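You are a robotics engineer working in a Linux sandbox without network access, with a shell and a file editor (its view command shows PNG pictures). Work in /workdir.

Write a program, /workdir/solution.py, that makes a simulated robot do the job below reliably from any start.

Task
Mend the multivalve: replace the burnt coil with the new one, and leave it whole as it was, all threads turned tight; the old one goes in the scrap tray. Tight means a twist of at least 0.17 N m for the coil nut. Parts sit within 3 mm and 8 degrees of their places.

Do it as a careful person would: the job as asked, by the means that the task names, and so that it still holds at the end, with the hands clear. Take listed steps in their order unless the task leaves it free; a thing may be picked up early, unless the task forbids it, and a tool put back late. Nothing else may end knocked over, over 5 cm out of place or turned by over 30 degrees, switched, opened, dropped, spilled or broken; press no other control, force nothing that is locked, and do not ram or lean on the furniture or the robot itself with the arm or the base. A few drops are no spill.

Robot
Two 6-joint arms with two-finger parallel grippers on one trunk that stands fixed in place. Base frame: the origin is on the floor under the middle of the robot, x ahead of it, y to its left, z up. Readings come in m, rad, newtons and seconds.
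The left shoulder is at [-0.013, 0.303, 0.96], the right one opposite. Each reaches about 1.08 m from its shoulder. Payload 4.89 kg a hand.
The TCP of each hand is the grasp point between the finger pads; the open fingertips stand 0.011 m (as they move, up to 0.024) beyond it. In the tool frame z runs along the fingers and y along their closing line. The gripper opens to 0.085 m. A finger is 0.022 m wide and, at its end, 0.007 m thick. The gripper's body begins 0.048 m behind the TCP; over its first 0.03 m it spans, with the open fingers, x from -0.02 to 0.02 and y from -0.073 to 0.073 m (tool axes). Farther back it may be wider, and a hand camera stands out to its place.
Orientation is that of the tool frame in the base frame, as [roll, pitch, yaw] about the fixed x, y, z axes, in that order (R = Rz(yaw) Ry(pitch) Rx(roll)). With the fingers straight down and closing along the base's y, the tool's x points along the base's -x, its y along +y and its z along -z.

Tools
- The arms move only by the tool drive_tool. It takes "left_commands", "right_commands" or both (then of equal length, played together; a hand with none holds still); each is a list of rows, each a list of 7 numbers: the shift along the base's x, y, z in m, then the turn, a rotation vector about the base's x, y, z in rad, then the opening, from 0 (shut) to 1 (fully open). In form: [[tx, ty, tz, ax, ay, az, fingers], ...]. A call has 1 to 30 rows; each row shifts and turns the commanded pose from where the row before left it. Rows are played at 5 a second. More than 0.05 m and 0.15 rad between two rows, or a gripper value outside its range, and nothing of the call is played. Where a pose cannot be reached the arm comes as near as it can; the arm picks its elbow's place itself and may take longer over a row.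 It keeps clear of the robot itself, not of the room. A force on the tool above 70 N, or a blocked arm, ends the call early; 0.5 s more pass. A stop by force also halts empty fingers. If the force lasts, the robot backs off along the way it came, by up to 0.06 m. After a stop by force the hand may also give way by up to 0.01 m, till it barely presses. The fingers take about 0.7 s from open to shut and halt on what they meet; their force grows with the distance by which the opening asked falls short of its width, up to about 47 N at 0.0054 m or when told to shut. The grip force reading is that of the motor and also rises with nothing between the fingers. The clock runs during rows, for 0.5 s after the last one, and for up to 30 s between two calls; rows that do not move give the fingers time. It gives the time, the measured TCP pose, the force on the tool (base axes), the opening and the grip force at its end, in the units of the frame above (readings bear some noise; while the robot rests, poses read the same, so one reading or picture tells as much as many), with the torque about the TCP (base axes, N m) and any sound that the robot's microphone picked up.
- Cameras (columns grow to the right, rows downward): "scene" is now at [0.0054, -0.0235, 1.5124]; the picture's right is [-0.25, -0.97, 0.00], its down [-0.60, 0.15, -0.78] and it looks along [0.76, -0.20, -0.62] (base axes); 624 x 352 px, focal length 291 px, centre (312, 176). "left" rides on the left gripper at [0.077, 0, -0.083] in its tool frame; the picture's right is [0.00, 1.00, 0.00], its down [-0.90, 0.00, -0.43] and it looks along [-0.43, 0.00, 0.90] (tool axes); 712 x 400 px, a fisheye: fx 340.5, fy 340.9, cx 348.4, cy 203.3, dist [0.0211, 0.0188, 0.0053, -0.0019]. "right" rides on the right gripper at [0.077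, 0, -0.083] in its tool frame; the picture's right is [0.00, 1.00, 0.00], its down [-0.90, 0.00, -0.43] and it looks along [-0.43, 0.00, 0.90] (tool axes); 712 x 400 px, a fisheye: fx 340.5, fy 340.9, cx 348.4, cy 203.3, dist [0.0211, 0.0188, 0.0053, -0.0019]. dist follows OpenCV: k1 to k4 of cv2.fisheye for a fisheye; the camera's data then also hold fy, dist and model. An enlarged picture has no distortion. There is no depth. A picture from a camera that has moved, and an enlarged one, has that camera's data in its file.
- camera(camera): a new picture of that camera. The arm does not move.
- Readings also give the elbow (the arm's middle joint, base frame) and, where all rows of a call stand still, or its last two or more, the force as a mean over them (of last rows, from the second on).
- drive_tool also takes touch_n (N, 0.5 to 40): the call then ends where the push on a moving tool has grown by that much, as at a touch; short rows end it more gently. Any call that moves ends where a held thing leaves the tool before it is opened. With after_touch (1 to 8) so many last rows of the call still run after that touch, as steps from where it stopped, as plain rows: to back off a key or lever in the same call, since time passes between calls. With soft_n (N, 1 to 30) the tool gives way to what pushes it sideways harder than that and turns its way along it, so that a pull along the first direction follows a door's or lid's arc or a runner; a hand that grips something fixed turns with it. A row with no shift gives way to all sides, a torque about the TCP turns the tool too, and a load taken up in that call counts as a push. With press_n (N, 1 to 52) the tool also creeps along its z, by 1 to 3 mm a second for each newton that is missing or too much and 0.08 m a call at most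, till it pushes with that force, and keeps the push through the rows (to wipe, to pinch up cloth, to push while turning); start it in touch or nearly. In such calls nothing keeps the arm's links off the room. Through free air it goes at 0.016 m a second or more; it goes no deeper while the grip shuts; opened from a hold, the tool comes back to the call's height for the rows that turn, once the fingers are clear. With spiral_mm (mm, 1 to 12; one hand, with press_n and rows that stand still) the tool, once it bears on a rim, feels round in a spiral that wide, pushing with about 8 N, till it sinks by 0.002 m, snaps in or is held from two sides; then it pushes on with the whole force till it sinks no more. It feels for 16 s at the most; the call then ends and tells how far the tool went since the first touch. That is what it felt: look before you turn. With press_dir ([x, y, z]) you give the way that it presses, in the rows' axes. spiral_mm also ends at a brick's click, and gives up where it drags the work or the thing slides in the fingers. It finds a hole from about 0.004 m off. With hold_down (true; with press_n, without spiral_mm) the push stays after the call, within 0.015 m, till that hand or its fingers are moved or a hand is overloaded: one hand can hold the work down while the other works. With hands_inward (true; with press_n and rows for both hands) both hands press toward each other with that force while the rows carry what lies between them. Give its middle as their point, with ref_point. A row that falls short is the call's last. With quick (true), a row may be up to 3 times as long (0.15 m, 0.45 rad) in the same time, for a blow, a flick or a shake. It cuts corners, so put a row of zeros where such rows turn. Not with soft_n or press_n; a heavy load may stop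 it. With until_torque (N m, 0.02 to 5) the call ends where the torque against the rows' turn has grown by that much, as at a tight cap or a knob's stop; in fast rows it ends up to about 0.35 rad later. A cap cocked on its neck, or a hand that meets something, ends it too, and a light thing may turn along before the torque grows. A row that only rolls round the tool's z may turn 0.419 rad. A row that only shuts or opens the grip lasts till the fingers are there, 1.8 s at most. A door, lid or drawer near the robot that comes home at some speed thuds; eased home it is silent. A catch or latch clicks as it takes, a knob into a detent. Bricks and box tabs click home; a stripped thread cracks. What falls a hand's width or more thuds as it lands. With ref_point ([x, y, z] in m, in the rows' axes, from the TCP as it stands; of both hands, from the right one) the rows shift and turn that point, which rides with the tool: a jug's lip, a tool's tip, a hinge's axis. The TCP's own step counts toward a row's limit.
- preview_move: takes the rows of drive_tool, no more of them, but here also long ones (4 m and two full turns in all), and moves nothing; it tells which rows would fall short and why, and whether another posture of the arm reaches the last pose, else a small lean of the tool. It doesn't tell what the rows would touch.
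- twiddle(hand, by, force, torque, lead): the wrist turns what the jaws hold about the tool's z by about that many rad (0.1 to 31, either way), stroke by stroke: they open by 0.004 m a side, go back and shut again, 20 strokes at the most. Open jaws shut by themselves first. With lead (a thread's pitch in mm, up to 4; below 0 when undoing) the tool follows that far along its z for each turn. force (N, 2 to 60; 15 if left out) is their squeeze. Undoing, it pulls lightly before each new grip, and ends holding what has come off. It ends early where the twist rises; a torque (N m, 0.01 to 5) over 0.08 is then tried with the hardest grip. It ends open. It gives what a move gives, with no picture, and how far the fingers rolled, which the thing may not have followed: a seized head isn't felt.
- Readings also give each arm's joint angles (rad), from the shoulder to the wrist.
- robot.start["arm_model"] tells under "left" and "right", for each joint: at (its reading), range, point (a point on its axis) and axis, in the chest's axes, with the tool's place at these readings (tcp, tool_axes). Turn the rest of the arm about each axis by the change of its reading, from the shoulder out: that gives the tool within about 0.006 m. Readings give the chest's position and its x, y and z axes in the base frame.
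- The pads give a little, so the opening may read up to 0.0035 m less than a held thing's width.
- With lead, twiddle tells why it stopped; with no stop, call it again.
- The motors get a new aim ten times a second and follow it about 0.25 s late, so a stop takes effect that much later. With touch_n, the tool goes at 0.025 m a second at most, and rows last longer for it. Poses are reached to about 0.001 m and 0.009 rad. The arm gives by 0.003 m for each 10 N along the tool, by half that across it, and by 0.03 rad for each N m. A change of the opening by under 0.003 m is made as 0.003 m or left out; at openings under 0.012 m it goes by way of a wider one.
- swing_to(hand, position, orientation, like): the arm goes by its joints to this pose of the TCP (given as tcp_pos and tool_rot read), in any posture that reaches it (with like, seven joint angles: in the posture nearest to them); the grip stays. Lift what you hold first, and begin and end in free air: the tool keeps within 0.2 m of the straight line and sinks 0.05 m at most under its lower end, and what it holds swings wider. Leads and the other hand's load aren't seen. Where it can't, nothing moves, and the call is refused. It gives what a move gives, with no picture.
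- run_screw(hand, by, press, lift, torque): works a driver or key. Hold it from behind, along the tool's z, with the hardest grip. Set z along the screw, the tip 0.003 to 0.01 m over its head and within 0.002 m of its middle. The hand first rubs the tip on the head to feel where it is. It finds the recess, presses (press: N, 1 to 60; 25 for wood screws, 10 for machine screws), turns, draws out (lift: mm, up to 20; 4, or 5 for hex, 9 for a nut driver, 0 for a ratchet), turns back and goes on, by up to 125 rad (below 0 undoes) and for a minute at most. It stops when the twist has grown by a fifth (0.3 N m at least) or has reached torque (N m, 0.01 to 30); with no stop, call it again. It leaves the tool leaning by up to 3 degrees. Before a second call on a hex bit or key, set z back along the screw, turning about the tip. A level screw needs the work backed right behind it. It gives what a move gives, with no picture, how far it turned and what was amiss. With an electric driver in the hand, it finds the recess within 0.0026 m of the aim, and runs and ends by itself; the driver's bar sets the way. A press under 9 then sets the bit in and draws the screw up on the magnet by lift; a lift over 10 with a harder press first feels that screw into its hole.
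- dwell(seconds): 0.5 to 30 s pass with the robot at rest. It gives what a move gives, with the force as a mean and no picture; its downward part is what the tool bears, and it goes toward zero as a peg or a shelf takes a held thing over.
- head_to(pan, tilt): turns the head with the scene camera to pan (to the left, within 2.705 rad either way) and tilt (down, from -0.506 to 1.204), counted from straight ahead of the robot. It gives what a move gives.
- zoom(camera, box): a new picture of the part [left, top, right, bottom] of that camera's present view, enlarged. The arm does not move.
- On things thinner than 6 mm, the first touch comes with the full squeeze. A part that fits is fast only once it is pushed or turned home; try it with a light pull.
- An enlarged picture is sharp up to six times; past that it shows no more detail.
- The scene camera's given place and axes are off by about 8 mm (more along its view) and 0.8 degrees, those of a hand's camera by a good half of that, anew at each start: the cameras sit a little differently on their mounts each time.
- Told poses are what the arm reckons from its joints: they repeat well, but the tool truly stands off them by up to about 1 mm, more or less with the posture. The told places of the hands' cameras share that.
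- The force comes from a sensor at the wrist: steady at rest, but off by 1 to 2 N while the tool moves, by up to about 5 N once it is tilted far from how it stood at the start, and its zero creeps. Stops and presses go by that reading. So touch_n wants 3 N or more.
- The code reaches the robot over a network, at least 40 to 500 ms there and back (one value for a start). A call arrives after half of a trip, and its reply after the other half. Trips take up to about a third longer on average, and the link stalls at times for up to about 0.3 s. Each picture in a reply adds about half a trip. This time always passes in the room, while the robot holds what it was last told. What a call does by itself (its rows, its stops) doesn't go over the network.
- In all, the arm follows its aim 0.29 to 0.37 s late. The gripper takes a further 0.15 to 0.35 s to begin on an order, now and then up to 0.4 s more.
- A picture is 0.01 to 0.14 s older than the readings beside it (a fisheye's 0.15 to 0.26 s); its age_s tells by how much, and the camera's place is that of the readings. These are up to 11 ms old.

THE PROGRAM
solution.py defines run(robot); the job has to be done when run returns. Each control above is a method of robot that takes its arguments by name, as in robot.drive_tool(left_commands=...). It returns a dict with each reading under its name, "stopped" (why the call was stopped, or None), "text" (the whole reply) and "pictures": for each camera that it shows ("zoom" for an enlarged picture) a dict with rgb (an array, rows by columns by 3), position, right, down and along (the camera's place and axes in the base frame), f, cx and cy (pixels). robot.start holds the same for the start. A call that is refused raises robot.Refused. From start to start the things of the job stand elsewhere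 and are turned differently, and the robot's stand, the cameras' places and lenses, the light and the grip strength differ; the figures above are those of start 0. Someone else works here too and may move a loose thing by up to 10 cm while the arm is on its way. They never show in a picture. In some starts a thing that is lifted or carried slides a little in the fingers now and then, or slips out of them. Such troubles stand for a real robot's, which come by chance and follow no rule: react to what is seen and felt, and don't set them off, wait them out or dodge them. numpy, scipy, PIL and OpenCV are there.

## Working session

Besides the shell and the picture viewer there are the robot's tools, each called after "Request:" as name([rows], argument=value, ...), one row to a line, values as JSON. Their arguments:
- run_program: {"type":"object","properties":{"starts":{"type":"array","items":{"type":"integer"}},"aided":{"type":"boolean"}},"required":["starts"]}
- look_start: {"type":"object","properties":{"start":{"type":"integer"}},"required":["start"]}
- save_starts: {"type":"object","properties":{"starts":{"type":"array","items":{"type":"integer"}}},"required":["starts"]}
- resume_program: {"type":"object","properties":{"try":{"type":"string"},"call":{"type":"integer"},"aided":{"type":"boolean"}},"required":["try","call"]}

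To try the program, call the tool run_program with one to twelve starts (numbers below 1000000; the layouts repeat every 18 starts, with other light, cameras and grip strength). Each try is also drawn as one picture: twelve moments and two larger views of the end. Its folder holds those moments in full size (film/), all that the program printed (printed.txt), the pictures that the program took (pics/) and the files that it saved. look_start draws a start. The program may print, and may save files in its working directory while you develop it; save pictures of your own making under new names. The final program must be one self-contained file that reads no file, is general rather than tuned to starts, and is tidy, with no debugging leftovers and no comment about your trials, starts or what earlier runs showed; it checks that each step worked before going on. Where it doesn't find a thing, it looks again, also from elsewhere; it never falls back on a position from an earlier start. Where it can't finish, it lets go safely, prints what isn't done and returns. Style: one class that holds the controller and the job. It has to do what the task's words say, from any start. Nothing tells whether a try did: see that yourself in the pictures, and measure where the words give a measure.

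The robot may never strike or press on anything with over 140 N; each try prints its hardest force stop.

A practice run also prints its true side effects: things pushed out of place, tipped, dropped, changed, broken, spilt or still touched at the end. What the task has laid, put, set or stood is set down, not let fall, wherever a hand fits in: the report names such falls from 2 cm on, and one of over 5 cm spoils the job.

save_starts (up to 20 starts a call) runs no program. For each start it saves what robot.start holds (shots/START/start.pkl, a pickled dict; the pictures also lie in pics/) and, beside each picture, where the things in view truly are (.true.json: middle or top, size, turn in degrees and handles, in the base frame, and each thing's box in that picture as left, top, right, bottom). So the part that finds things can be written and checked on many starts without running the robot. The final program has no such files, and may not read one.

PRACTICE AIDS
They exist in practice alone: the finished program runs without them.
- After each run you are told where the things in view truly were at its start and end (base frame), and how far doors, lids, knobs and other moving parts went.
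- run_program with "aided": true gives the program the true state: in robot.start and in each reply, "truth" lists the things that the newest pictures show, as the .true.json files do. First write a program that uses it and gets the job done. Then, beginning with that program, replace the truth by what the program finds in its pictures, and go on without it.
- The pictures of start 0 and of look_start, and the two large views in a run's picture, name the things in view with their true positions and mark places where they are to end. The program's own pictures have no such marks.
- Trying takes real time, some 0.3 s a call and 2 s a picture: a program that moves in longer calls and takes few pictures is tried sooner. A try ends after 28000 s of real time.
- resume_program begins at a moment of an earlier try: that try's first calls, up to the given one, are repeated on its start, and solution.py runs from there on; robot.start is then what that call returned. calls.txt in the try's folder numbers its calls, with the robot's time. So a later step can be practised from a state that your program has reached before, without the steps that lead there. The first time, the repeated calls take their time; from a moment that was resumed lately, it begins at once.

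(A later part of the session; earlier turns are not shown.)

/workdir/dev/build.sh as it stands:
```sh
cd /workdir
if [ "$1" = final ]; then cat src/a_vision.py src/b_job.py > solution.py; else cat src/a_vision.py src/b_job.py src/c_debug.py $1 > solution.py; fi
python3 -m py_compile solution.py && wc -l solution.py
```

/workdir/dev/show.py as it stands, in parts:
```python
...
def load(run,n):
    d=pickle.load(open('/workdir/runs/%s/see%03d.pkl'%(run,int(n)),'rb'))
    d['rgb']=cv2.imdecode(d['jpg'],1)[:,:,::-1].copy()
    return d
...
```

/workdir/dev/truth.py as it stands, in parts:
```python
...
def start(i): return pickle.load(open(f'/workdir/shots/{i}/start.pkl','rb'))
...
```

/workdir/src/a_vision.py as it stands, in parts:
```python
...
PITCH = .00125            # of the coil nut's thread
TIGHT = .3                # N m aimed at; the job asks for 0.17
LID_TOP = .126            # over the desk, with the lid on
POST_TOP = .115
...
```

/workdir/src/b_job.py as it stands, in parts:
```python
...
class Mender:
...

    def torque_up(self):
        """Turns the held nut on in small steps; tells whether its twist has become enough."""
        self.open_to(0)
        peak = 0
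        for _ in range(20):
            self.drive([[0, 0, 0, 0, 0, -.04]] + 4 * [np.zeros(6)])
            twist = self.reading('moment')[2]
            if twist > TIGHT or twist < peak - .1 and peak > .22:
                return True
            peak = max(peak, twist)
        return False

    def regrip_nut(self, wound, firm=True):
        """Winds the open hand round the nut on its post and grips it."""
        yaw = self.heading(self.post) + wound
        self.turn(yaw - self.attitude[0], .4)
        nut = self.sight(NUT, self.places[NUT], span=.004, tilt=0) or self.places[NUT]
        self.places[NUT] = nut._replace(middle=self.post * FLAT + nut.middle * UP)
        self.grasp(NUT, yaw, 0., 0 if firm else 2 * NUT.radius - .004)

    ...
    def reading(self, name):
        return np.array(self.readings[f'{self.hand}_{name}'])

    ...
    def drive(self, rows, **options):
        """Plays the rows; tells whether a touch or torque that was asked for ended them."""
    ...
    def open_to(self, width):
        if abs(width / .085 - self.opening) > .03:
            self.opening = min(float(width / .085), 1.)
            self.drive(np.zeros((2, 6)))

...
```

Request:
resume_program(try="028_start119", call=337, aided=true)

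```text
start 119: the program ran to its end; ended at 903 s after 147 calls; force stops 0; side effects: none; picture: runs/032_start119/film.png
truly, at the start (base frame, m): coil middle [0.886, 0.262, 0.766], turned -129.0 degrees; sealing collar middle [0.702, 0.38, 0.854], turned -48.0 degrees; coil nut middle [0.702, 0.38, 0.864], turned -48.0 degrees; housing lid middle [0.713, 0.367, 0.854], turned -48.0 degrees; burnt coil middle [0.702, 0.38, 0.834], turned -48.0 degrees; scrap top [0.654, 0.569, 0.755], turned -45.0 degrees; next turn key middle [0.415, 0.613, 0.778], slid to -0.0 (shut 0.0, open 0.003); back turn key middle [0.384, 0.647, 0.778], slid to -0.0 (shut 0.0, open 0.003); turn call box middle [0.403, 0.626, 0.763], turned -48.0 degrees; duster middle [0.537, 0.445, 0.763], its own corners [[0.535, 0.511, 0.754], [0.525, 0.507, 0.76], [0.507, 0.51, 0.761], [0.532, 0.512, 0.772]], 29% lying open; bulb kit box middle [0.538, 0.76, 0.786], turned -43.0 degrees; coin middle [0.28, 0.753, 0.757], turned -138.0 degrees; coin middle [0.295, 0.778, 0.757], turned -138.0 degrees; coin middle [0.251, 0.759, 0.757], turned -138.0 degrees; oil filter box middle [0.444, 0.85, 0.801], turned -54.0 degrees
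truly, at the end (base frame, m): coil middle [0.702, 0.327, 0.834], turned -36.0 degrees; sealing collar middle [0.702, 0.327, 0.854], turned -37.0 degrees; coil nut middle [0.702, 0.327, 0.865], turned -170.0 degrees; housing lid middle [0.819, 0.517, 0.791], turned -38.0 degrees; burnt coil middle [0.654, 0.568, 0.77], turned -31.0 degrees; scrap top [0.654, 0.569, 0.755], turned -45.0 degrees; multivalve middle [0.716, 0.317, 0.808], turned -36.0 degrees; duster middle [0.537, 0.445, 0.763], its own corners [[0.535, 0.511, 0.754], [0.525, 0.507, 0.76], [0.507, 0.51, 0.761], [0.532, 0.512, 0.772]], 29% lying open; scrap tray middle [0.654, 0.569, 0.764], turned -45.0 degrees; leaflet middle [1.032, 0.585, 0.884], turned -50.0 degrees; next turn key middle [0.415, 0.613, 0.778], slid to -0.0 (shut 0.0, open 0.003); quotation sheet middle [1.052, 0.106, 0.984], its own corners [[1.013, 0.284, 0.983], [0.871, 0.129, 0.984], [1.091, -0.071, 0.984], [1.232, 0.084, 0.984]], 100% lying open; turn call box middle [0.403, 0.626, 0.763], turned -48.0 degrees
truly, parts that move: next turn key slides from 0 (shut) to 3 (open) mm: -0 at the start, -0 to -0 on the way, -0 at the end; back turn key slides from 0 (shut) to 3 (open) mm: -0 at the start, -0 to -0 on the way, -0 at the end
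24.8), (0.08, 24.8), (0.04, 24.8), (0.02, 24.8)]
k0 hand 10.7 M [0.13, 0.14, 0.02] w 24.8 g 37.0 (110.0, [0.702, 0.37, 0.865]) 
[(0.06, 24.8), (0.08, 24.8), (0.04, 24.8), (0.02, 24.8), (0.04, 24.8), (-0.09, 24.8), (-0.08, 24.8), (0.06, 24.8), (-0.07, 24.8), (-0.04, 24.8)]
k1 hand 9.1 M [-0.02, -0.02, -0.04] w 24.8 g 36.5 (112.0, [0.703, 0.36, 0.865]) 
[(-0.05, 24.8), (-0.07, 24.8), (-0.07, 24.8), (-0.02, 24.8), (-0.04, 24.4), (-0.07, 24.4), (-0.06, 24.4), (-0.13, 24.0), (-0.05, 24.0), (-0.08, 24.0)]
k2 hand 7.3 M [-0.06, 0.03, -0.08] w 24.0 g 33.7 (117.0, [0.703, 0.348, 0.864]) 
[(-0.08, 24.0), (-0.02, 24.0), (0.02, 24.0), (0.06, 24.0), (0.05, 24.0), (0.11, 24.0), (0.06, 24.0), (0.07, 24.0), (0.12, 24.0), (0.12, 24.0)]
k3 hand 6.2 M [0.09, 0.01, 0.12] w 24.0 g 34.0 (119.0, [0.703, 0.34, 0.864]) 
[(0.11, 24.0), (0.13, 24.0), (0.18, 24.0), (0.16, 24.0), (0.15, 24.0), (0.21, 24.0), (0.2, 24.0), (0.1, 24.0), (0.19, 24.4), (0.21, 24.4)]
k4 hand 4.8 M [-0.08, 0.12, 0.21] w 24.4 g 34.5 (119.0, [0.704, 0.33, 0.864]) 
[(-0.06, 24.0), (-0.18, 24.0), (-0.26, 24.4), (-0.32, 24.4)]
back0 hand 12.5 M [0.07, 0.03, -0.32] w 24.4 g 35.4 (121.0, [0.703, 0.328, 0.864]) 
[(-0.32, 24.8), (-0.32, 24.8), (-0.24, 24.8), (-0.19, 24.8)]
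back1 hand 22.3 M [0.18, 0.03, -0.19] w 24.8 g 36.0 (131.0, [0.703, 0.328, 0.864]) 
[(-0.17, 24.8), (-0.18, 24.4), (-0.12, 24.4), (-0.12, 24.4)]
back2 hand 31.5 M [0.19, -0.05, -0.12] w 24.4 g 35.0 (142.0, [0.703, 0.328, 0.864]) 
[(-0.08, 24.4), (-0.06, 24.0), (-0.06, 24.0), (-0.08, 24.0)]
back3 hand 40.8 M [0.3, -0.11, -0.08] w 24.0 g 34.5 (152.0, [0.702, 0.328, 0.864]) 
[(-0.05, 24.0), (-0.07, 24.0), (-0.07, 24.0), (-0.07, 24.0)]
back4 hand 50.2 M [0.33, -0.06, -0.07] w 24.0 g 34.5 (162.0, [0.702, 0.328, 0.865]) 
[(-0.06, 24.0), (-0.07, 24.0), (-0.07, 24.0), (-0.05, 24.0)]
back5 hand 59.1 M [0.28, -0.1, -0.05] w 24.0 g 34.1 (172.0, [0.702, 0.327, 0.865]) 
[(-0.05, 24.0), (-0.06, 24.0), (-0.07, 24.0), (-0.09, 24.0)]
back6 hand 68.3 M [0.29, -0.08, -0.09] w 24.0 g 33.8 (-179.0, [0.702, 0.327, 0.865]) 
[(-0.06, 24.0), (-0.08, 24.0), (-0.06, 24.0), (-0.1, 24.0)]
back7 hand 77.4 M [0.38, -0.11, -0.1] w 24.0 g 33.2 (-170.0, [0.702, 0.327, 0.865]) 
dwell hand 77.4 M [0.36, -0.09, -0.04] w 24.0 g 34.0 (-170.0, [0.702, 0.327, 0.865]) 
open hand 77.4 M [0.01, 0.05, 0.01] w 38.8 g 0.1 (-170.0, [0.702, 0.327, 0.865]) 
[{'name': 'coil nut', 'centre': [0.702, 0.327, 0.865], 'size': [0.025, 0.025, 0.012], 'yaw': -170.0, 'tilt': 0, 'foot_top_z': [0.859, 0.871]}]
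```

```bash
cd /workdir && head -14 runs/032_start119/printed.txt | cut -c1-260; python3 - <<'EOF'
import pickle,glob
f=sorted(glob.glob('shots/*/start.pkl'))[0]
s=pickle.load(open(f,'rb'))
for h in ('left','right'): print(s['arm_model'][h]['range'], s[h+'_joint angles'])
EOF
```

```text
start hand 87.5 M [-0.01, 0.11, 0.01] w 24.4 g 17.4 (121.0, [0.702, 0.38, 0.864]) 
[-0.147, 0.487, 0.0, 1.651, 2.14, 1.574, -1.761]
shut hand 87.6 M [0.06, 0.08, 0.05] w 24.4 g 35.0 (121.0, [0.702, 0.38, 0.864]) 
[(0.16, 24.4), (0.2, 24.4), (0.24, 24.4), (0.29, 24.4), (0.24, 24.8), (0.22, 24.8), (0.19, 24.8), (0.13, 24.8), (0.09, 24.8), (0.1, 24.8)]
k0 hand 64.8 M [0.11, -0.12, 0.1] w 24.8 g 36.5 (112.0, [0.702, 0.38, 0.864]) 
[(0.14, 24.8), (0.04, 24.8), (0.02, 24.8), (0.06, 24.4), (-0.03, 24.4), (-0.02, 24.0), (-0.11, 23.6), (-0.08, 23.2), (0.14, 23.2), (0.19, 23.2)]
k1 hand 42.3 M [0.21, -0.05, 0.19] w 23.2 g 31.8 (111.0, [0.702, 0.38, 0.864]) 
[(0.26, 23.6), (0.38, 23.6), (0.3, 24.0), (0.19, 24.4), (0.32, 24.4), (0.27, 24.4), (0.26, 24.8), (0.15, 24.8), (0.19, 24.8), (0.22, 24.8)]
k2 hand 19.1 M [-0.15, 0.01, 0.22] w 24.8 g 36.6 (107.0, [0.702, 0.38, 0.864]) 
[(0.11, 24.8), (0.18, 24.8), (0.14, 24.8), (0.09, 24.8), (0.02, 24.8), (0.04, 24.8), (-0.01, 24.8), (0.03, 24.8), (0.03, 24.8), (0.01, 24.8)]
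k3 hand 12.0 M [0.18, -0.02, 0.01] w 24.8 g 37.3 (107.0, [0.702, 0.379, 0.864]) 
[(0.06, 24.8), (0.08, 24.8), (0.13, 24.8), (0.13, 24.8), (0.12, 24.8), (-0.02, 24.8), (-0.12, 24.8), (0.08, 24.8), (0.04, 24.8), (0.02, 24.8)]
k0 hand 10.7 M [0.13, 0.14, 0.02] w 24.8 g 37.0 (110.0, [0.702, 0.37, 0.865]) 
[(0.06, 24.8), (0.08, 24.8), (0.04, 24.8), (0.02, 24.8), (0.04, 24.8), (-0.09, 24.8), (-0.08, 24.8), (0.06, 24.8), (-0.07, 24.8), (-0.04, 24.8)]
[[-2.96706, 2.96706], [-1.65806, 1.95477], [0.0, 0.0], [0.03491, 2.86234], [-1.15192, 4.76475], [-2.96706, 2.96706], [-3.05433, 3.05433]] [0.555, 0.19, 0.0, 1.285, 1.473, 1.571, 0.555]
[[-2.96706, 2.96706], [-1.65806, 1.95477], [0.0, 0.0], [0.03491, 2.86234], [-1.15192, 4.76475], [-2.96706, 2.96706], [-3.05433, 3.05433]] [-0.496, -0.079, 0.0, 1.627, 1.55, 1.571, -0.494]
```

```bash
cd /workdir && python3 - <<'EOF'
p='src/b_job.py'; s=open(p).read()
old=s[s.index('    def torque_up(self):'):s.index('    def regrip_nut(')]
new='''    def torque_up(self):
        """Turns the held nut on in small steps, as far as its next flats if the pads ride over its
        corners. Tells whether two readings of the twist found it tight."""
        self.open_to(0)
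        twists = [0]
        for _ in range(20):
            self.drive([[0, 0, 0, 0, 0, -.04]] + 4 * [np.zeros(6)])
            twists = sorted(twists + [self.reading('moment')[2]])
            if twists[-2] > TWIST_AIM:
                break
        return twists[-2] > TWIST_LEAST

'''
s=s.replace(old,new); open(p,'w').write(s)
p='src/a_vision.py'; s=open(p).read()
old="TIGHT = .3                # N m aimed at; the job asks for 0.17\n"
assert old in s
s=s.replace(old,"TWIST_AIM = .28           # N m\nTWIST_LEAST = .22         # N m: the 0.17 asked for, and a margin for the sensor\n")
open(p,'w').write(s)
EOF
grep -n TIGHT src/*.py; sh dev/build.sh final && cp solution.py old/solution_final2.py && md5sum solution.py
```

```text
1221 solution.py
181987aad8748ef3e7cfb930ce7c2700  solution.py
```

Request:
run_program(starts=[120,121,122,123,124,125,126,127,128,129,130,131])

```text
start 120: the program ran to its end; ended at 953 s after 410 calls; force stops 0; side effects: none; picture: runs/033_start120/film.png
truly, at the start (base frame, m): coil middle [0.796, 0.08, 0.768], turned 165.0 degrees; housing lid middle [0.87, 0.219, 0.856], turned -49.0 degrees; scrap top [0.813, 0.421, 0.757], turned -46.0 degrees; next turn key middle [0.574, 0.468, 0.78], slid to -0.0 (shut 0.0, open 0.003); back turn key middle [0.544, 0.503, 0.78], slid to -0.0 (shut 0.0, open 0.003); turn call box middle [0.562, 0.481, 0.765], turned -49.0 degrees; bulb kit box middle [0.699, 0.613, 0.788], turned -44.0 degrees; oil filter box middle [0.606, 0.705, 0.803], turned -55.0 degrees; duster middle [0.695, 0.299, 0.765], its own corners [[0.693, 0.365, 0.756], [0.683, 0.361, 0.762], [0.665, 0.364, 0.763], [0.69, 0.365, 0.774]], 29% lying open; scrap tray middle [0.813, 0.421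, 0.766], turned -46.0 degrees; coin middle [0.441, 0.61, 0.759], turned -139.0 degrees; coin middle [0.456, 0.635, 0.759], turned -139.0 degrees
truly, at the end (base frame, m): coil middle [0.859, 0.232, 0.836], turned -47.0 degrees; sealing collar middle [0.859, 0.231, 0.856], turned -46.0 degrees; coil nut middle [0.858, 0.231, 0.866], turned 120.0 degrees; housing lid middle [0.87, 0.219, 0.856], turned -49.0 degrees; burnt coil middle [0.816, 0.422, 0.772], turned -34.0 degrees; scrap top [0.813, 0.421, 0.757], turned -46.0 degrees; scrap tray middle [0.813, 0.421, 0.766], turned -46.0 degrees; multivalve middle [0.87, 0.219, 0.81], turned -49.0 degrees; duster middle [0.695, 0.299, 0.765], its own corners [[0.693, 0.365, 0.756], [0.683, 0.361, 0.762], [0.665, 0.364, 0.763], [0.69, 0.365, 0.774]], 29% lying open; bulb kit box middle [0.699, 0.613, 0.788], turned -44.0 degrees; till cash key middle [0.812, 0.69, 0.806], slid to -0.0 (shut 0.0, open 0.003); next turn key middle [0.574, 0.468, 0.78], slid to -0.0 (shut 0.0, open 0.003); till total key middle [0.849, 0.722, 0.806], slid to -0.0 (shut 0.0, open 0.003); turn call box middle [0.562, 0.481, 0.765], turned -49.0 degrees; back turn key middle [0.544, 0.503, 0.78], slid to -0.0 (shut 0.0, open 0.003); till void key middle [0.885, 0.753, 0.806], slid to -0.0 (shut 0.0, open 0.003)
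truly, parts that move: next turn key slides from 0 (shut) to 3 (open) mm: -0 at the start, -0 to -0 on the way, -0 at the end; back turn key slides from 0 (shut) to 3 (open) mm: -0 at the start, -0 to -0 on the way, -0 at the end; till cash key slides from 0 (shut) to 3 (open) mm: -0 at the start, -0 to -0 on the way, -0 at the end; till total key slides from 0 (shut) to 3 (open) mm: -0 at the start, -0 to -0 on the way, -0 at the end; till void key slides from 0 (shut) to 3 (open) mm: -0 at the start, -0 to -0 on the way, -0 at the end; till no sale key slides from 0 (shut) to 3 (open) mm: -0 at the start, -0 to -0 on the way, -0 at the end
Trying again to start the nut on its thread: the nut slipped out of the fingers
The multivalve is mended.

start 121: the program ran to its end; ended at 781 s after 383 calls; force stops 0; side effects: none; picture: runs/033_start121/film.png
truly, at the start (base frame, m): coil middle [0.927, -0.363, 0.767], turned -161.0 degrees; housing lid middle [0.801, -0.316, 0.854], turned -87.0 degrees; burnt coil middle [0.8, -0.299, 0.835], turned -87.0 degrees; scrap top [0.88, -0.121, 0.756], turned -84.0 degrees; quotation sheet middle [0.905, -0.731, 0.984], its own corners [[0.984, -0.567, 0.984], [0.777, -0.601, 0.984], [0.825, -0.894, 0.984], [1.032, -0.86, 0.984]], 100% lying open; next turn key middle [0.719, 0.062, 0.779], slid to -0.0 (shut 0.0, open 0.003)
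truly, at the end (base frame, m): coil middle [0.8, -0.299, 0.835], turned -89.0 degrees; sealing collar middle [0.8, -0.299, 0.855], turned -90.0 degrees; coil nut middle [0.8, -0.299, 0.865], turned 51.0 degrees; housing lid middle [0.801, -0.316, 0.854], turned -87.0 degrees; burnt coil middle [0.879, -0.128, 0.771], turned -52.0 degrees; scrap top [0.88, -0.121, 0.756], turned -84.0 degrees; scrap tray middle [0.88, -0.121, 0.765], turned -84.0 degrees; duster middle [0.711, -0.146, 0.764], its own corners [[0.75, -0.092, 0.755], [0.74, -0.09, 0.761], [0.727, -0.076, 0.761], [0.748, -0.09, 0.773]], 29% lying open; multivalve middle [0.801, -0.316, 0.809], turned -87.0 degrees; bulb kit box middle [0.907, 0.101, 0.797], turned -174.0 degrees; next turn key middle [0.719, 0.062, 0.779], slid to -0.0 (shut 0.0, open 0.003); turn call box middle [0.718, 0.08, 0.764], turned -87.0 degrees; back turn key middle [0.716, 0.108, 0.779], slid to -0.0 (shut 0.0, open 0.003); till cash key middle [1.043, 0.093, 0.805], slid to -0.0 (shut 0.0, open 0.003); till total key middle [1.091, 0.095, 0.805], slid to -0.0 (shut 0.0, open 0.003); leaflet middle [1.186, -0.284, 0.885], turned -79.0 degrees
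truly, parts that move: next turn key slides from 0 (shut) to 3 (open) mm: -0 at the start, -0 to -0 on the way, -0 at the end; back turn key slides from 0 (shut) to 3 (open) mm: -0 at the start, -0 to -0 on the way, -0 at the end; till cash key slides from 0 (shut) to 3 (open) mm: -0 at the start, -0 to -0 on the way, -0 at the end; till total key slides from 0 (shut) to 3 (open) mm: -0 at the start, -0 to -0 on the way, -0 at the end; till void key slides from 0 (shut) to 3 (open) mm: -0 at the start, -0 to -0 on the way, -0 at the end
The multivalve is mended.

start 122: the program ran to its end; ended at 860 s after 414 calls; force stops 0; side effects: none; picture: runs/033_start122/film.png
truly, at the start (base frame, m): coil middle [0.913, 0.142, 0.784], turned -142.0 degrees; sealing collar middle [0.865, 0.309, 0.871], turned -40.0 degrees; coil nut middle [0.865, 0.309, 0.882], turned -40.0 degrees; housing lid middle [0.878, 0.298, 0.871], turned -40.0 degrees; burnt coil middle [0.865, 0.309, 0.852], turned -40.0 degrees; scrap top [0.789, 0.488, 0.773], turned -37.0 degrees; back turn key middle [0.51, 0.525, 0.796], slid to -0.0 (shut 0.0, open 0.003); next turn key middle [0.546, 0.496, 0.796], slid to -0.0 (shut 0.0, open 0.003); turn call box middle [0.532, 0.507, 0.781], turned -40.0 degrees; coin middle [0.391, 0.614, 0.774], turned -130.0 degrees; coin middle [0.362, 0.616, 0.774], turned -130.0 degrees; coin middle [0.402, 0.641, 0.774], turned -130.0 degrees; coin dish middle [0.378, 0.635, 0.778], turned -130.0 degrees; bulb kit box middle [0.646, 0.66, 0.814], turned 54.0 degrees; oil filter box middle [0.539, 0.735, 0.819], turned -46.0 degrees
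truly, at the end (base frame, m): coil middle [0.865, 0.308, 0.852], turned -40.0 degrees; sealing collar middle [0.865, 0.309, 0.871], turned -41.0 degrees; coil nut middle [0.865, 0.309, 0.882], turned 147.0 degrees; housing lid middle [0.878, 0.298, 0.871], turned -40.0 degrees; burnt coil middle [0.79, 0.488, 0.788], turned -25.0 degrees; scrap top [0.789, 0.488, 0.773], turned -37.0 degrees; scrap tray middle [0.789, 0.488, 0.781], turned -37.0 degrees; duster middle [0.692, 0.348, 0.781], its own corners [[0.68, 0.413, 0.772], [0.671, 0.408, 0.777], [0.652, 0.408, 0.778], [0.677, 0.413, 0.79]], 29% lying open; multivalve middle [0.878, 0.298, 0.826], turned -40.0 degrees; bulb kit box middle [0.646, 0.66, 0.814], turned 54.0 degrees; till cash key middle [0.745, 0.754, 0.822], slid to -0.0 (shut 0.0, open 0.003); next turn key middle [0.546, 0.496, 0.796], slid to -0.0 (shut 0.0, open 0.003); till total key middle [0.775, 0.791, 0.822], slid to -0.0 (shut 0.0, open 0.003); turn call box middle [0.532, 0.507, 0.781], turned -40.0 degrees; back turn key middle [0.51, 0.525, 0.796], slid to -0.0 (shut 0.0, open 0.003); leaflet middle [1.106, 0.645, 0.902], turned -28.0 degrees
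truly, parts that move: back turn key slides from 0 (shut) to 3 (open) mm: -0 at the start, -0 to -0 on the way, -0 at the end; next turn key slides from 0 (shut) to 3 (open) mm: -0 at the start, -0 to -0 on the way, -0 at the end; till cash key slides from 0 (shut) to 3 (open) mm: -0 at the start, -0 to -0 on the way, -0 at the end; till total key slides from 0 (shut) to 3 (open) mm: -0 at the start, -0 to -0 on the way, -0 at the end; till void key slides from 0 (shut) to 3 (open) mm: -0 at the start, -0 to -0 on the way, -0 at the end
The multivalve is mended.

start 123: the program ran to its end; ended at 843 s after 424 calls; force stops 0; side effects: none; picture: runs/033_start123/film.png
truly, at the start (base frame, m): coil middle [0.969, 0.049, 0.779], turned 120.0 degrees; sealing collar middle [0.816, 0.236, 0.867], turned -50.0 degrees; coil nut middle [0.816, 0.236, 0.877], turned -50.0 degrees; housing lid middle [0.827, 0.223, 0.866], turned -50.0 degrees; burnt coil middle [0.816, 0.236, 0.847], turned -50.0 degrees; scrap top [0.775, 0.426, 0.768], turned -47.0 degrees; next turn key middle [0.537, 0.479, 0.791], slid to -0.0 (shut 0.0, open 0.003); back turn key middle [0.507, 0.514, 0.791], slid to -0.0 (shut 0.0, open 0.003); turn call box middle [0.525, 0.492, 0.776], turned -50.0 degrees; duster middle [0.654, 0.307, 0.776], its own corners [[0.654, 0.373, 0.767], [0.643, 0.369, 0.773], [0.625, 0.372, 0.774], [0.65, 0.373, 0.785]], 29% lying open; bulb kit box middle [0.665, 0.621, 0.799], turned -45.0 degrees; scrap tray middle [0.775, 0.426, 0.777], turned -47.0 degrees
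truly, at the end (base frame, m): coil middle [0.815, 0.236, 0.847], turned -52.0 degrees; sealing collar middle [0.816, 0.235, 0.867], turned -53.0 degrees; coil nut middle [0.816, 0.236, 0.877], turned 131.0 degrees; housing lid middle [0.827, 0.223, 0.866], turned -50.0 degrees; burnt coil middle [0.777, 0.429, 0.783], turned -35.0 degrees; scrap top [0.775, 0.426, 0.768], turned -47.0 degrees; scrap tray middle [0.775, 0.426, 0.777], turned -47.0 degrees; duster middle [0.654, 0.307, 0.776], its own corners [[0.654, 0.373, 0.767], [0.643, 0.369, 0.773], [0.625, 0.372, 0.774], [0.65, 0.373, 0.785]], 29% lying open; multivalve middle [0.827, 0.223, 0.821], turned -50.0 degrees; bulb kit box middle [0.665, 0.621, 0.799], turned -45.0 degrees; till cash key middle [0.78, 0.696, 0.817], slid to -0.0 (shut 0.0, open 0.003); next turn key middle [0.537, 0.479, 0.791], slid to -0.0 (shut 0.0, open 0.003); leaflet middle [1.113, 0.434, 0.897], turned -49.0 degrees; till total key middle [0.817, 0.726, 0.817], slid to -0.0 (shut 0.0, open 0.003); turn call box middle [0.525, 0.492, 0.776], turned -50.0 degrees; back turn key middle [0.507, 0.514, 0.791], slid to -0.0 (shut 0.0, open 0.003)
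truly, parts that move: next turn key slides from 0 (shut) to 3 (open) mm: -0 at the start, -0 to -0 on the way, -0 at the end; back turn key slides from 0 (shut) to 3 (open) mm: -0 at the start, -0 to -0 on the way, -0 at the end; till cash key slides from 0 (shut) to 3 (open) mm: -0 at the start, -0 to -0 on the way, -0 at the end; till total key slides from 0 (shut) to 3 (open) mm: -0 at the start, -0 to -0 on the way, -0 at the end; till void key slides from 0 (shut) to 3 (open) mm: -0 at the start, -0 to -0 on the way, -0 at the end
The multivalve is mended.

start 124: the program ran to its end; ended at 668 s after 340 calls; force stops 0; side effects: mv scrap tipped; mv scrap was pushed out of place; mv burnt was dropped, not set down; picture: runs/033_start124/film.png
truly, at the start (base frame, m): coil middle [0.921, 0.106, 0.782], turned 49.0 degrees; housing lid middle [0.843, 0.296, 0.87], turned -40.0 degrees; burnt coil middle [0.83, 0.306, 0.85], turned -40.0 degrees; scrap top [0.755, 0.486, 0.771], turned -37.0 degrees; back turn key middle [0.476, 0.524, 0.794], slid to -0.0 (shut 0.0, open 0.003); next turn key middle [0.512, 0.494, 0.794], slid to -0.0 (shut 0.0, open 0.003); turn call box middle [0.498, 0.506, 0.779], turned -40.0 degrees; oil filter box middle [0.506, 0.734, 0.817], turned -46.0 degrees; bulb kit box middle [0.612, 0.658, 0.802], turned -35.0 degrees; coin middle [0.358, 0.613, 0.773], turned -130.0 degrees; coin middle [0.369, 0.64, 0.773], turned -130.0 degrees; coin dish middle [0.345, 0.634, 0.777], turned -130.0 degrees; coin middle [0.328, 0.615, 0.773], turned -130.0 degrees; duster middle [0.658, 0.347, 0.779], its own corners [[0.646, 0.412, 0.77], [0.637, 0.406, 0.776], [0.618, 0.406, 0.777], [0.642, 0.412, 0.788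]], 29% lying open; till cash key middle [0.712, 0.752, 0.82], slid to -0.0 (shut 0.0, open 0.003)
truly, at the end (base frame, m): coil middle [0.921, 0.106, 0.782], turned 49.0 degrees; sealing collar middle [0.739, 0.221, 0.772], turned -46.0 degrees; coil nut middle [0.767, 0.175, 0.773], turned -121.0 degrees; housing lid middle [0.903, 0.445, 0.807], turned -30.0 degrees; burnt coil middle [0.825, 0.189, 0.794], turned 44.0 degrees; scrap top [0.809, 0.228, 0.815], turned 74.0 degrees; scrap tray middle [0.808, 0.222, 0.82], turned 74.0 degrees; multivalve middle [0.843, 0.296, 0.824], turned -40.0 degrees; duster middle [0.658, 0.347, 0.779], its own corners [[0.646, 0.412, 0.77], [0.637, 0.406, 0.776], [0.618, 0.406, 0.777], [0.642, 0.412, 0.788]], 29% lying open; quotation sheet middle [1.217, 0.088, 1.0], its own corners [[1.152, 0.257, 0.999], [1.035, 0.083, 1.0], [1.282, -0.082, 1.0], [1.399, 0.092, 1.0]], 100% lying open
truly, parts that move: back turn key slides from 0 (shut) to 3 (open) mm: -0 at the start, -0 to -0 on the way, -0 at the end; next turn key slides from 0 (shut) to 3 (open) mm: -0 at the start, -0 to -0 on the way, -0 at the end; till cash key slides from 0 (shut) to 3 (open) mm: -0 at the start, -0 to -0 on the way, -0 at the end; till total key slides from 0 (shut) to 3 (open) mm: -0 at the start, -0 to -0 on the way, -0 at the end; till void key slides from 0 (shut) to 3 (open) mm: -0 at the start, -0 to -0 on the way, -0 at the end; till no sale key slides from 0 (shut) to 3 (open) mm: -0 at the start, -0 to -0 on the way, -0 at the end
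Trying again to put the burnt coil in the scrap tray: the burnt coil slipped out of the fingers
Trying again to put the burnt coil in the scrap tray: the hand met something above the burnt coil
Stopped: the scrap tray is nowhere to be seen. Not done: put the burnt coil in the scrap tray; fit the new coil; turn the new coil the same way; fit the collar; start the nut on its thread; tighten the nut; press the lid on; see that the burnt coil is still in the tray
Trying again to put down what is held: the spot was not free
Trying again to put down what is held: the spot was not free
Trying again to put down what is held: the spot was not free
Trying again to put down what is held: the spot was not free
Trying again to put down what is held: the spot was not free
Trying again to put down what is held: the spot was not free
Trying again to put down what is held: the spot was not free
Trying again to put down what is held: the spot was not free
Not done: put down what is held (could not put down what is held)

start 125: the program ran to its end; ended at 461 s after 254 calls; force stops 0; side effects: mv coil on the floor; picture: runs/033_start125/film.png
truly, at the start (base frame, m): coil middle [0.656, 0.215, 0.783], turned 178.0 degrees; sealing collar middle [0.708, 0.347, 0.87], turned -52.0 degrees; coil nut middle [0.708, 0.347, 0.881], turned -52.0 degrees; housing lid middle [0.719, 0.334, 0.87], turned -52.0 degrees; burnt coil middle [0.708, 0.347, 0.851], turned -52.0 degrees; scrap top [0.671, 0.539, 0.772], turned -49.0 degrees; next turn key middle [0.435, 0.596, 0.795], slid to -0.0 (shut 0.0, open 0.003); bulb kit box middle [0.566, 0.736, 0.813], turned -138.0 degrees; back turn key middle [0.406, 0.632, 0.795], slid to -0.0 (shut 0.0, open 0.003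); turn call box middle [0.423, 0.61, 0.78], turned -52.0 degrees; duster middle [0.548, 0.422, 0.779], its own corners [[0.549, 0.488, 0.771], [0.539, 0.484, 0.776], [0.521, 0.488, 0.777], [0.546, 0.489, 0.789]], 29% lying open; scrap tray middle [0.671, 0.539, 0.78], turned -49.0 degrees; oil filter box middle [0.477, 0.832, 0.818], turned -58.0 degrees; till cash key middle [0.682, 0.808, 0.821], slid to -0.0 (shut 0.0, open 0.003); multivalve middle [0.719, 0.334, 0.825], turned -52.0 degrees; till total key middle [0.72, 0.838, 0.821], slid to -0.0 (shut 0.0, open 0.003)
truly, at the end (base frame, m): sealing collar middle [0.854, 0.394, 0.772], turned -49.0 degrees; coil nut middle [0.794, 0.454, 0.774], turned 3.0 degrees; housing lid middle [0.929, 0.274, 0.808], turned -57.0 degrees; burnt coil middle [0.671, 0.538, 0.787], turned -38.0 degrees; scrap top [0.671, 0.539, 0.772], turned -49.0 degrees; quotation sheet middle [1.043, 0.055, 1.0], its own corners [[1.014, 0.234, 1.0], [0.864, 0.087, 1.0], [1.072, -0.125, 1.0], [1.221, 0.022, 1.0]], 100% lying open; multivalve middle [0.719, 0.334, 0.825], turned -52.0 degrees; pen middle [1.082, -0.013, 1.005], turned -107.0 degrees
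truly, parts that move: next turn key slides from 0 (shut) to 3 (open) mm: -0 at the start, -0 to -0 on the way, -0 at the end; back turn key slides from 0 (shut) to 3 (open) mm: -0 at the start, -0 to -0 on the way, -0 at the end; till cash key slides from 0 (shut) to 3 (open) mm: -0 at the start, -0 to -0 on the way, -0 at the end; till total key slides from 0 (shut) to 3 (open) mm: -0 at the start, -0 to -0 on the way, -0 at the end; till void key slides from 0 (shut) to 3 (open) mm: -0 at the start, -0 to -0 on the way, -0 at the end
Stopped: the new coil is nowhere to be seen. Not done: fit the new coil; turn the new coil the same way; fit the collar; start the nut on its thread; tighten the nut; press the lid on; see that the burnt coil is still in the tray

start 126: the program ran to its end; ended at 791 s after 434 calls; force stops 0; side effects: none; picture: runs/033_start126/film.png
truly, at the start (base frame, m): coil middle [0.827, -0.485, 0.777], turned -51.0 degrees; sealing collar middle [0.809, -0.305, 0.865], turned -87.0 degrees; coil nut middle [0.809, -0.305, 0.875], turned -87.0 degrees; housing lid middle [0.81, -0.322, 0.864], turned -87.0 degrees; burnt coil middle [0.809, -0.305, 0.845], turned -87.0 degrees; scrap top [0.89, -0.127, 0.766], turned -84.0 degrees
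truly, at the end (base frame, m): coil middle [0.809, -0.305, 0.845], turned -89.0 degrees; sealing collar middle [0.809, -0.305, 0.865], turned -89.0 degrees; coil nut middle [0.809, -0.305, 0.875], turned 96.0 degrees; housing lid middle [0.81, -0.322, 0.864], turned -86.0 degrees; burnt coil middle [0.886, -0.129, 0.781], turned -74.0 degrees; scrap top [0.89, -0.127, 0.766], turned -84.0 degrees; scrap tray middle [0.89, -0.127, 0.775], turned -84.0 degrees; duster middle [0.721, -0.152, 0.774], its own corners [[0.76, -0.098, 0.765], [0.75, -0.095, 0.771], [0.737, -0.082, 0.772], [0.758, -0.096, 0.783]], 29% lying open; multivalve middle [0.81, -0.322, 0.819], turned -87.0 degrees; next turn key middle [0.729, 0.056, 0.789], slid to -0.0 (shut 0.0, open 0.003); bulb kit box middle [0.917, 0.095, 0.797], turned -82.0 degrees; turn call box middle [0.728, 0.074, 0.774], turned -87.0 degrees; back turn key middle [0.726, 0.102, 0.789], slid to -0.0 (shut 0.0, open 0.003); till cash key middle [1.054, 0.087, 0.815], slid to -0.0 (shut 0.0, open 0.003); leaflet middle [1.172, -0.306, 0.895], turned -88.0 degrees; till total key middle [1.102, 0.089, 0.815], slid to -0.0 (shut 0.0, open 0.003)
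truly, parts that move: next turn key slides from 0 (shut) to 3 (open) mm: -0 at the start, -0 to -0 on the way, -0 at the end; back turn key slides from 0 (shut) to 3 (open) mm: -0 at the start, -0 to -0 on the way, -0 at the end; till cash key slides from 0 (shut) to 3 (open) mm: -0 at the start, -0 to -0 on the way, -0 at the end; till total key slides from 0 (shut) to 3 (open) mm: -0 at the start, -0 to -0 on the way, -0 at the end; till void key slides from 0 (shut) to 3 (open) mm: -0 at the start, -0 to -0 on the way, -0 at the end
Trying again to start the nut on its thread: the nut slipped out of the fingers
The multivalve is mended.

start 127: the program ran to its end; ended at 764 s after 395 calls; force stops 0; side effects: none; picture: runs/033_start127/film.png
truly, at the start (base frame, m): coil middle [0.888, 0.186, 0.778], turned -142.0 degrees; sealing collar middle [0.778, 0.364, 0.866], turned -42.0 degrees; coil nut middle [0.778, 0.364, 0.877], turned -141.0 degrees; housing lid middle [0.79, 0.353, 0.865], turned -42.0 degrees; burnt coil middle [0.778, 0.364, 0.846], turned -42.0 degrees; scrap top [0.708, 0.546, 0.767], turned -39.0 degrees; next turn key middle [0.464, 0.561, 0.79], slid to -0.0 (shut 0.0, open 0.003); back turn key middle [0.43, 0.592, 0.79], slid to -0.0 (shut 0.0, open 0.003); turn call box middle [0.451, 0.573, 0.775], turned -42.0 degrees; duster middle [0.607, 0.41, 0.775], its own corners [[0.596, 0.475, 0.766], [0.587, 0.469, 0.772], [0.568, 0.47, 0.773], [0.593, 0.475, 0.784]], 29% lying open; coin middle [0.314, 0.684, 0.769], turned -132.0 degrees; coin middle [0.285, 0.687, 0.769], turned -132.0 degrees; coin middle [0.326, 0.711, 0.769], turned -132.0 degrees; coin dish middle [0.301, 0.706, 0.772], turned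 -132.0 degrees
truly, at the end (base frame, m): coil middle [0.777, 0.364, 0.846], turned -43.0 degrees; sealing collar middle [0.778, 0.365, 0.866], turned -43.0 degrees; coil nut middle [0.777, 0.364, 0.876], turned 104.0 degrees; housing lid middle [0.79, 0.353, 0.865], turned -42.0 degrees; burnt coil middle [0.706, 0.547, 0.782], turned -25.0 degrees; scrap top [0.708, 0.546, 0.767], turned -39.0 degrees; scrap tray middle [0.708, 0.546, 0.776], turned -39.0 degrees; duster middle [0.607, 0.41, 0.775], its own corners [[0.596, 0.475, 0.766], [0.587, 0.469, 0.772], [0.568, 0.47, 0.773], [0.593, 0.475, 0.784]], 29% lying open; multivalve middle [0.79, 0.353, 0.82], turned -42.0 degrees; bulb kit box middle [0.569, 0.722, 0.798], turned -37.0 degrees; till cash key middle [0.672, 0.813, 0.816], slid to -0.0 (shut 0.0, open 0.003); next turn key middle [0.464, 0.561, 0.79], slid to -0.0 (shut 0.0, open 0.003); till total key middle [0.703, 0.849, 0.816], slid to -0.0 (shut 0.0, open 0.003); turn call box middle [0.451, 0.573, 0.775], turned -42.0 degrees; back turn key middle [0.43, 0.592, 0.79], slid to -0.0 (shut 0.0, open 0.003); leaflet middle [1.041, 0.689, 0.896], turned -38.0 degrees
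truly, parts that move: next turn key slides from 0 (shut) to 3 (open) mm: -0 at the start, -0 to -0 on the way, -0 at the end; back turn key slides from 0 (shut) to 3 (open) mm: -0 at the start, -0 to -0 on the way, -0 at the end; till cash key slides from 0 (shut) to 3 (open) mm: -0 at the start, -0 to -0 on the way, -0 at the end; till total key slides from 0 (shut) to 3 (open) mm: -0 at the start, -0 to -0 on the way, -0 at the end; till void key slides from 0 (shut) to 3 (open) mm: -0 at the start, -0 to -0 on the way, -0 at the end
Trying again to press the lid on: the lid slipped out of the fingers
The multivalve is mended.

start 128: the program ran to its end; ended at 860 s after 463 calls; force stops 0; side effects: none; picture: runs/033_start128/film.png
truly, at the start (base frame, m): coil middle [1.018, 0.132, 0.771], turned 167.0 degrees; sealing collar middle [0.864, 0.213, 0.858], turned -51.0 degrees; coil nut middle [0.864, 0.213, 0.869], turned -51.0 degrees; housing lid middle [0.874, 0.2, 0.858], turned -51.0 degrees; burnt coil middle [0.864, 0.213, 0.839], turned -51.0 degrees; scrap top [0.823, 0.404, 0.76], turned -48.0 degrees; next turn key middle [0.585, 0.457, 0.783], slid to -0.0 (shut 0.0, open 0.003); back turn key middle [0.556, 0.493, 0.783], slid to -0.0 (shut 0.0, open 0.003); turn call box middle [0.574, 0.471, 0.768], turned -51.0 degrees; duster middle [0.702, 0.285, 0.767], its own corners [[0.702, 0.351, 0.759], [0.692, 0.347, 0.764], [0.674, 0.351, 0.765], [0.698, 0.352, 0.777]], 29% lying open; bulb kit box middle [0.714, 0.6, 0.791], turned -46.0 degrees; scrap tray middle [0.823, 0.404, 0.768], turned -48.0 degrees; oil filter box middle [0.624, 0.694, 0.806], turned -57.0 degrees; coin middle [0.456, 0.602, 0.761],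 turned -141.0 degrees; coin middle [0.472, 0.627, 0.761], turned -141.0 degrees; coin middle [0.427, 0.61, 0.761], turned -141.0 degrees
truly, at the end (base frame, m): coil middle [0.863, 0.214, 0.839], turned -52.0 degrees; sealing collar middle [0.863, 0.213, 0.858], turned -52.0 degrees; coil nut middle [0.864, 0.213, 0.869], turned 179.0 degrees; housing lid middle [0.874, 0.2, 0.858], turned -50.0 degrees; burnt coil middle [0.827, 0.406, 0.775], turned -36.0 degrees; scrap top [0.823, 0.404, 0.76], turned -48.0 degrees; scrap tray middle [0.823, 0.404, 0.768], turned -48.0 degrees; multivalve middle [0.874, 0.2, 0.813], turned -51.0 degrees; duster middle [0.702, 0.285, 0.767], its own corners [[0.702, 0.351, 0.759], [0.692, 0.347, 0.764], [0.674, 0.351, 0.765], [0.698, 0.352, 0.777]], 29% lying open; bulb kit box middle [0.714, 0.6, 0.791], turned -46.0 degrees; till cash key middle [0.829, 0.674, 0.809], slid to -0.0 (shut 0.0, open 0.003); next turn key middle [0.585, 0.457, 0.783], slid to -0.0 (shut 0.0, open 0.003); till total key middle [0.866, 0.704, 0.809], slid to -0.0 (shut 0.0, open 0.003); turn call box middle [0.574, 0.471, 0.768], turned -51.0 degrees; back turn key middle [0.556, 0.493, 0.783], slid to -0.0 (shut 0.0, open 0.003); leaflet middle [1.188, 0.398, 0.888], turned -54.0 degrees
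truly, parts that move: next turn key slides from 0 (shut) to 3 (open) mm: -0 at the start, -0 to -0 on the way, -0 at the end; back turn key slides from 0 (shut) to 3 (open) mm: -0 at the start, -0 to -0 on the way, -0 at the end; till cash key slides from 0 (shut) to 3 (open) mm: -0 at the start, -0 to -0 on the way, -0 at the end; till total key slides from 0 (shut) to 3 (open) mm: -0 at the start, -0 to -0 on the way, -0 at the end; till void key slides from 0 (shut) to 3 (open) mm: -0 at the start, -0 to -0 on the way, -0 at the end
Trying again to start the nut on its thread: the fingers missed the nut
The multivalve is mended.

start 129: the program ran to its end; ended at 847 s after 426 calls; force stops 0; side effects: none; picture: runs/033_start129/film.png
truly, at the start (base frame, m): coil middle [0.945, -0.419, 0.784], turned 60.0 degrees; housing lid middle [0.812, -0.306, 0.872], turned -84.0 degrees; burnt coil middle [0.81, -0.289, 0.852], turned -84.0 degrees; scrap top [0.88, -0.107, 0.773], turned -81.0 degrees; next turn key middle [0.709, 0.067, 0.796], slid to -0.0 (shut 0.0, open 0.003); back turn key middle [0.704, 0.113, 0.796], slid to -0.0 (shut 0.0, open 0.003)
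truly, at the end (base frame, m): coil middle [0.809, -0.289, 0.852], turned -84.0 degrees; sealing collar middle [0.81, -0.289, 0.872], turned -81.0 degrees; coil nut middle [0.81, -0.289, 0.882], turned 3.0 degrees; housing lid middle [0.812, -0.305, 0.872], turned -83.0 degrees; burnt coil middle [0.878, -0.112, 0.788], turned -71.0 degrees; scrap top [0.88, -0.107, 0.773], turned -81.0 degrees; scrap tray middle [0.88, -0.107, 0.782], turned -81.0 degrees; duster middle [0.713, -0.141, 0.781], its own corners [[0.749, -0.085, 0.772], [0.738, -0.083, 0.778], [0.725, -0.07, 0.779], [0.746, -0.083, 0.79]], 29% lying open; multivalve middle [0.812, -0.305, 0.826], turned -84.0 degrees; next turn key middle [0.709, 0.067, 0.796], slid to -0.0 (shut 0.0, open 0.003); bulb kit box middle [0.894, 0.117, 0.804], turned -79.0 degrees; turn call box middle [0.707, 0.085, 0.781], turned -84.0 degrees; back turn key middle [0.704, 0.113, 0.796], slid to -0.0 (shut 0.0, open 0.003); till cash key middle [1.031, 0.116, 0.822], slid to -0.0 (shut 0.0, open 0.003); leaflet middle [1.166, -0.235, 0.902], turned -94.0 degrees; till total key middle [1.079, 0.121, 0.822], slid to -0.0 (shut 0.0, open 0.003)
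truly, parts that move: next turn key slides from 0 (shut) to 3 (open) mm: -0 at the start, -0 to -0 on the way, -0 at the end; back turn key slides from 0 (shut) to 3 (open) mm: -0 at the start, -0 to -0 on the way, -0 at the end; till cash key slides from 0 (shut) to 3 (open) mm: -0 at the start, -0 to -0 on the way, -0 at the end; till total key slides from 0 (shut) to 3 (open) mm: -0 at the start, -0 to -0 on the way, -0 at the end; till void key slides from 0 (shut) to 3 (open) mm: -0 at the start, -0 to -0 on the way, -0 at the end
Trying again to take the nut off: the nut slipped out of the fingers
The multivalve is mended.

start 130: the program ran to its end; ended at 865 s after 422 calls; force stops 0; side effects: none; picture: runs/033_start130/film.png
truly, at the start (base frame, m): coil middle [1.044, 0.145, 0.766], turned 101.0 degrees; housing lid middle [0.816, 0.256, 0.853], turned -46.0 degrees; scrap top [0.75, 0.455, 0.755], turned -43.0 degrees; next turn key middle [0.508, 0.49, 0.778], slid to -0.0 (shut 0.0, open 0.003); back turn key middle [0.476, 0.523, 0.778], slid to -0.0 (shut 0.0, open 0.003); turn call box middle [0.496, 0.503, 0.763], turned -46.0 degrees; bulb kit box middle [0.626, 0.642, 0.786], turned -41.0 degrees; oil filter box middle [0.529, 0.728, 0.801], turned -52.0 degrees
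truly, at the end (base frame, m): coil middle [0.805, 0.268, 0.834], turned -48.0 degrees; sealing collar middle [0.805, 0.268, 0.853], turned -47.0 degrees; coil nut middle [0.805, 0.268, 0.864], turned 57.0 degrees; housing lid middle [0.816, 0.256, 0.853], turned -46.0 degrees; burnt coil middle [0.749, 0.457, 0.77], turned -26.0 degrees; scrap top [0.75, 0.455, 0.755], turned -43.0 degrees; scrap tray middle [0.75, 0.455, 0.763], turned -43.0 degrees; multivalve middle [0.816, 0.256, 0.808], turned -46.0 degrees; duster middle [0.638, 0.327, 0.762], its own corners [[0.633, 0.393, 0.754], [0.623, 0.388, 0.759], [0.605, 0.39, 0.76], [0.629, 0.393, 0.772]], 29% lying open; bulb kit box middle [0.626, 0.642, 0.786], turned -41.0 degrees; till cash key middle [0.735, 0.724, 0.804], slid to -0.0 (shut 0.0, open 0.003); next turn key middle [0.508, 0.49, 0.778], slid to -0.0 (shut 0.0, open 0.003); till total key middle [0.77, 0.758, 0.804], slid to -0.0 (shut 0.0, open 0.003); leaflet middle [1.096, 0.502, 0.883], turned -61.0 degrees; turn call box middle [0.496, 0.503, 0.763], turned -46.0 degrees; back turn key middle [0.476, 0.523, 0.778], slid to -0.0 (shut 0.0, open 0.003)
truly, parts that move: next turn key slides from 0 (shut) to 3 (open) mm: -0 at the start, -0 to -0 on the way, -0 at the end; back turn key slides from 0 (shut) to 3 (open) mm: -0 at the start, -0 to -0 on the way, -0 at the end; till cash key slides from 0 (shut) to 3 (open) mm: -0 at the start, -0 to -0 on the way, -0 at the end; till total key slides from 0 (shut) to 3 (open) mm: -0 at the start, -0 to -0 on the way, -0 at the end; till void key slides from 0 (shut) to 3 (open) mm: -0 at the start, -0 to -0 on the way, -0 at the end; till no sale key slides from 0 (shut) to 3 (open) mm: -0 at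 the start, -0 to -0 on the way, -0 at the end
The multivalve is mended.

start 131: the program ran to its end; ended at 850 s after 382 calls; force stops 0; side effects: none; picture: runs/033_start131/film.png
truly, at the start (base frame, m): coil middle [0.85, 0.163, 0.784], turned 40.0 degrees; sealing collar middle [0.753, 0.386, 0.872], turned -48.0 degrees; coil nut middle [0.753, 0.386, 0.884], turned 99.0 degrees; housing lid middle [0.765, 0.373, 0.871], turned -48.0 degrees; burnt coil middle [0.753, 0.386, 0.852], turned -48.0 degrees; scrap top [0.705, 0.575, 0.773], turned -45.0 degrees; next turn key middle [0.465, 0.617, 0.796], slid to -0.0 (shut 0.0, open 0.003); back turn key middle [0.434, 0.652, 0.796], slid to -0.0 (shut 0.0, open 0.003); turn call box middle [0.453, 0.631, 0.781], turned -48.0 degrees; duster middle [0.589, 0.45, 0.781], its own corners [[0.586, 0.516, 0.772], [0.576, 0.512, 0.778], [0.558, 0.515, 0.779], [0.582, 0.517, 0.79]], 29% lying open; coin middle [0.33, 0.757, 0.774], turned -138.0 degrees; coin middle [0.301, 0.763, 0.774], turned -138.0 degrees; bulb kit box middle [0.588, 0.765, 0.814], turned -135.0 degrees; coin middle [0.344, 0.782, 0.774], turned -138.0 degrees; coin dish middle [0.319, 0.78, 0.778], turned -138.0 degrees; scrap tray middle [0.705, 0.575, 0.782], turned -45.0 degrees
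truly, at the end (base frame, m): coil middle [0.754, 0.385, 0.852], turned -47.0 degrees; sealing collar middle [0.754, 0.386, 0.872], turned -51.0 degrees; coil nut middle [0.753, 0.386, 0.882], turned 69.0 degrees; housing lid middle [0.765, 0.373, 0.871], turned -48.0 degrees; burnt coil middle [0.705, 0.573, 0.788], turned -31.0 degrees; scrap top [0.705, 0.574, 0.773], turned -45.0 degrees; scrap tray middle [0.705, 0.574, 0.782], turned -45.0 degrees; bulb kit box middle [0.588, 0.765, 0.814], turned -135.0 degrees; duster middle [0.589, 0.45, 0.781], its own corners [[0.586, 0.516, 0.772], [0.576, 0.512, 0.778], [0.558, 0.515, 0.779], [0.582, 0.517, 0.79]], 29% lying open; multivalve middle [0.765, 0.373, 0.826], turned -48.0 degrees; till cash key middle [0.7, 0.844, 0.822], slid to -0.0 (shut 0.0, open 0.003); leaflet middle [1.005, 0.682, 0.902], turned -47.0 degrees; next turn key middle [0.465, 0.617, 0.796], slid to -0.0 (shut 0.0, open 0.003); till total key middle [0.735, 0.876, 0.822], slid to -0.0 (shut 0.0, open 0.003); turn call box middle [0.453, 0.631, 0.781], turned -48.0 degrees; back turn key middle [0.434, 0.652, 0.796], slid to -0.0 (shut 0.0, open 0.003)
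truly, parts that move: next turn key slides from 0 (shut) to 3 (open) mm: -0 at the start, -0 to -0 on the way, -0 at the end; back turn key slides from 0 (shut) to 3 (open) mm: -0 at the start, -0 to -0 on the way, -0 at the end; till cash key slides from 0 (shut) to 3 (open) mm: -0 at the start, -0 to -0 on the way, -0 at the end; till total key slides from 0 (shut) to 3 (open) mm: -0 at the start, -0 to -0 on the way, -0 at the end; till void key slides from 0 (shut) to 3 (open) mm: -0 at the start, -0 to -0 on the way, -0 at the end
The multivalve is mended.
```

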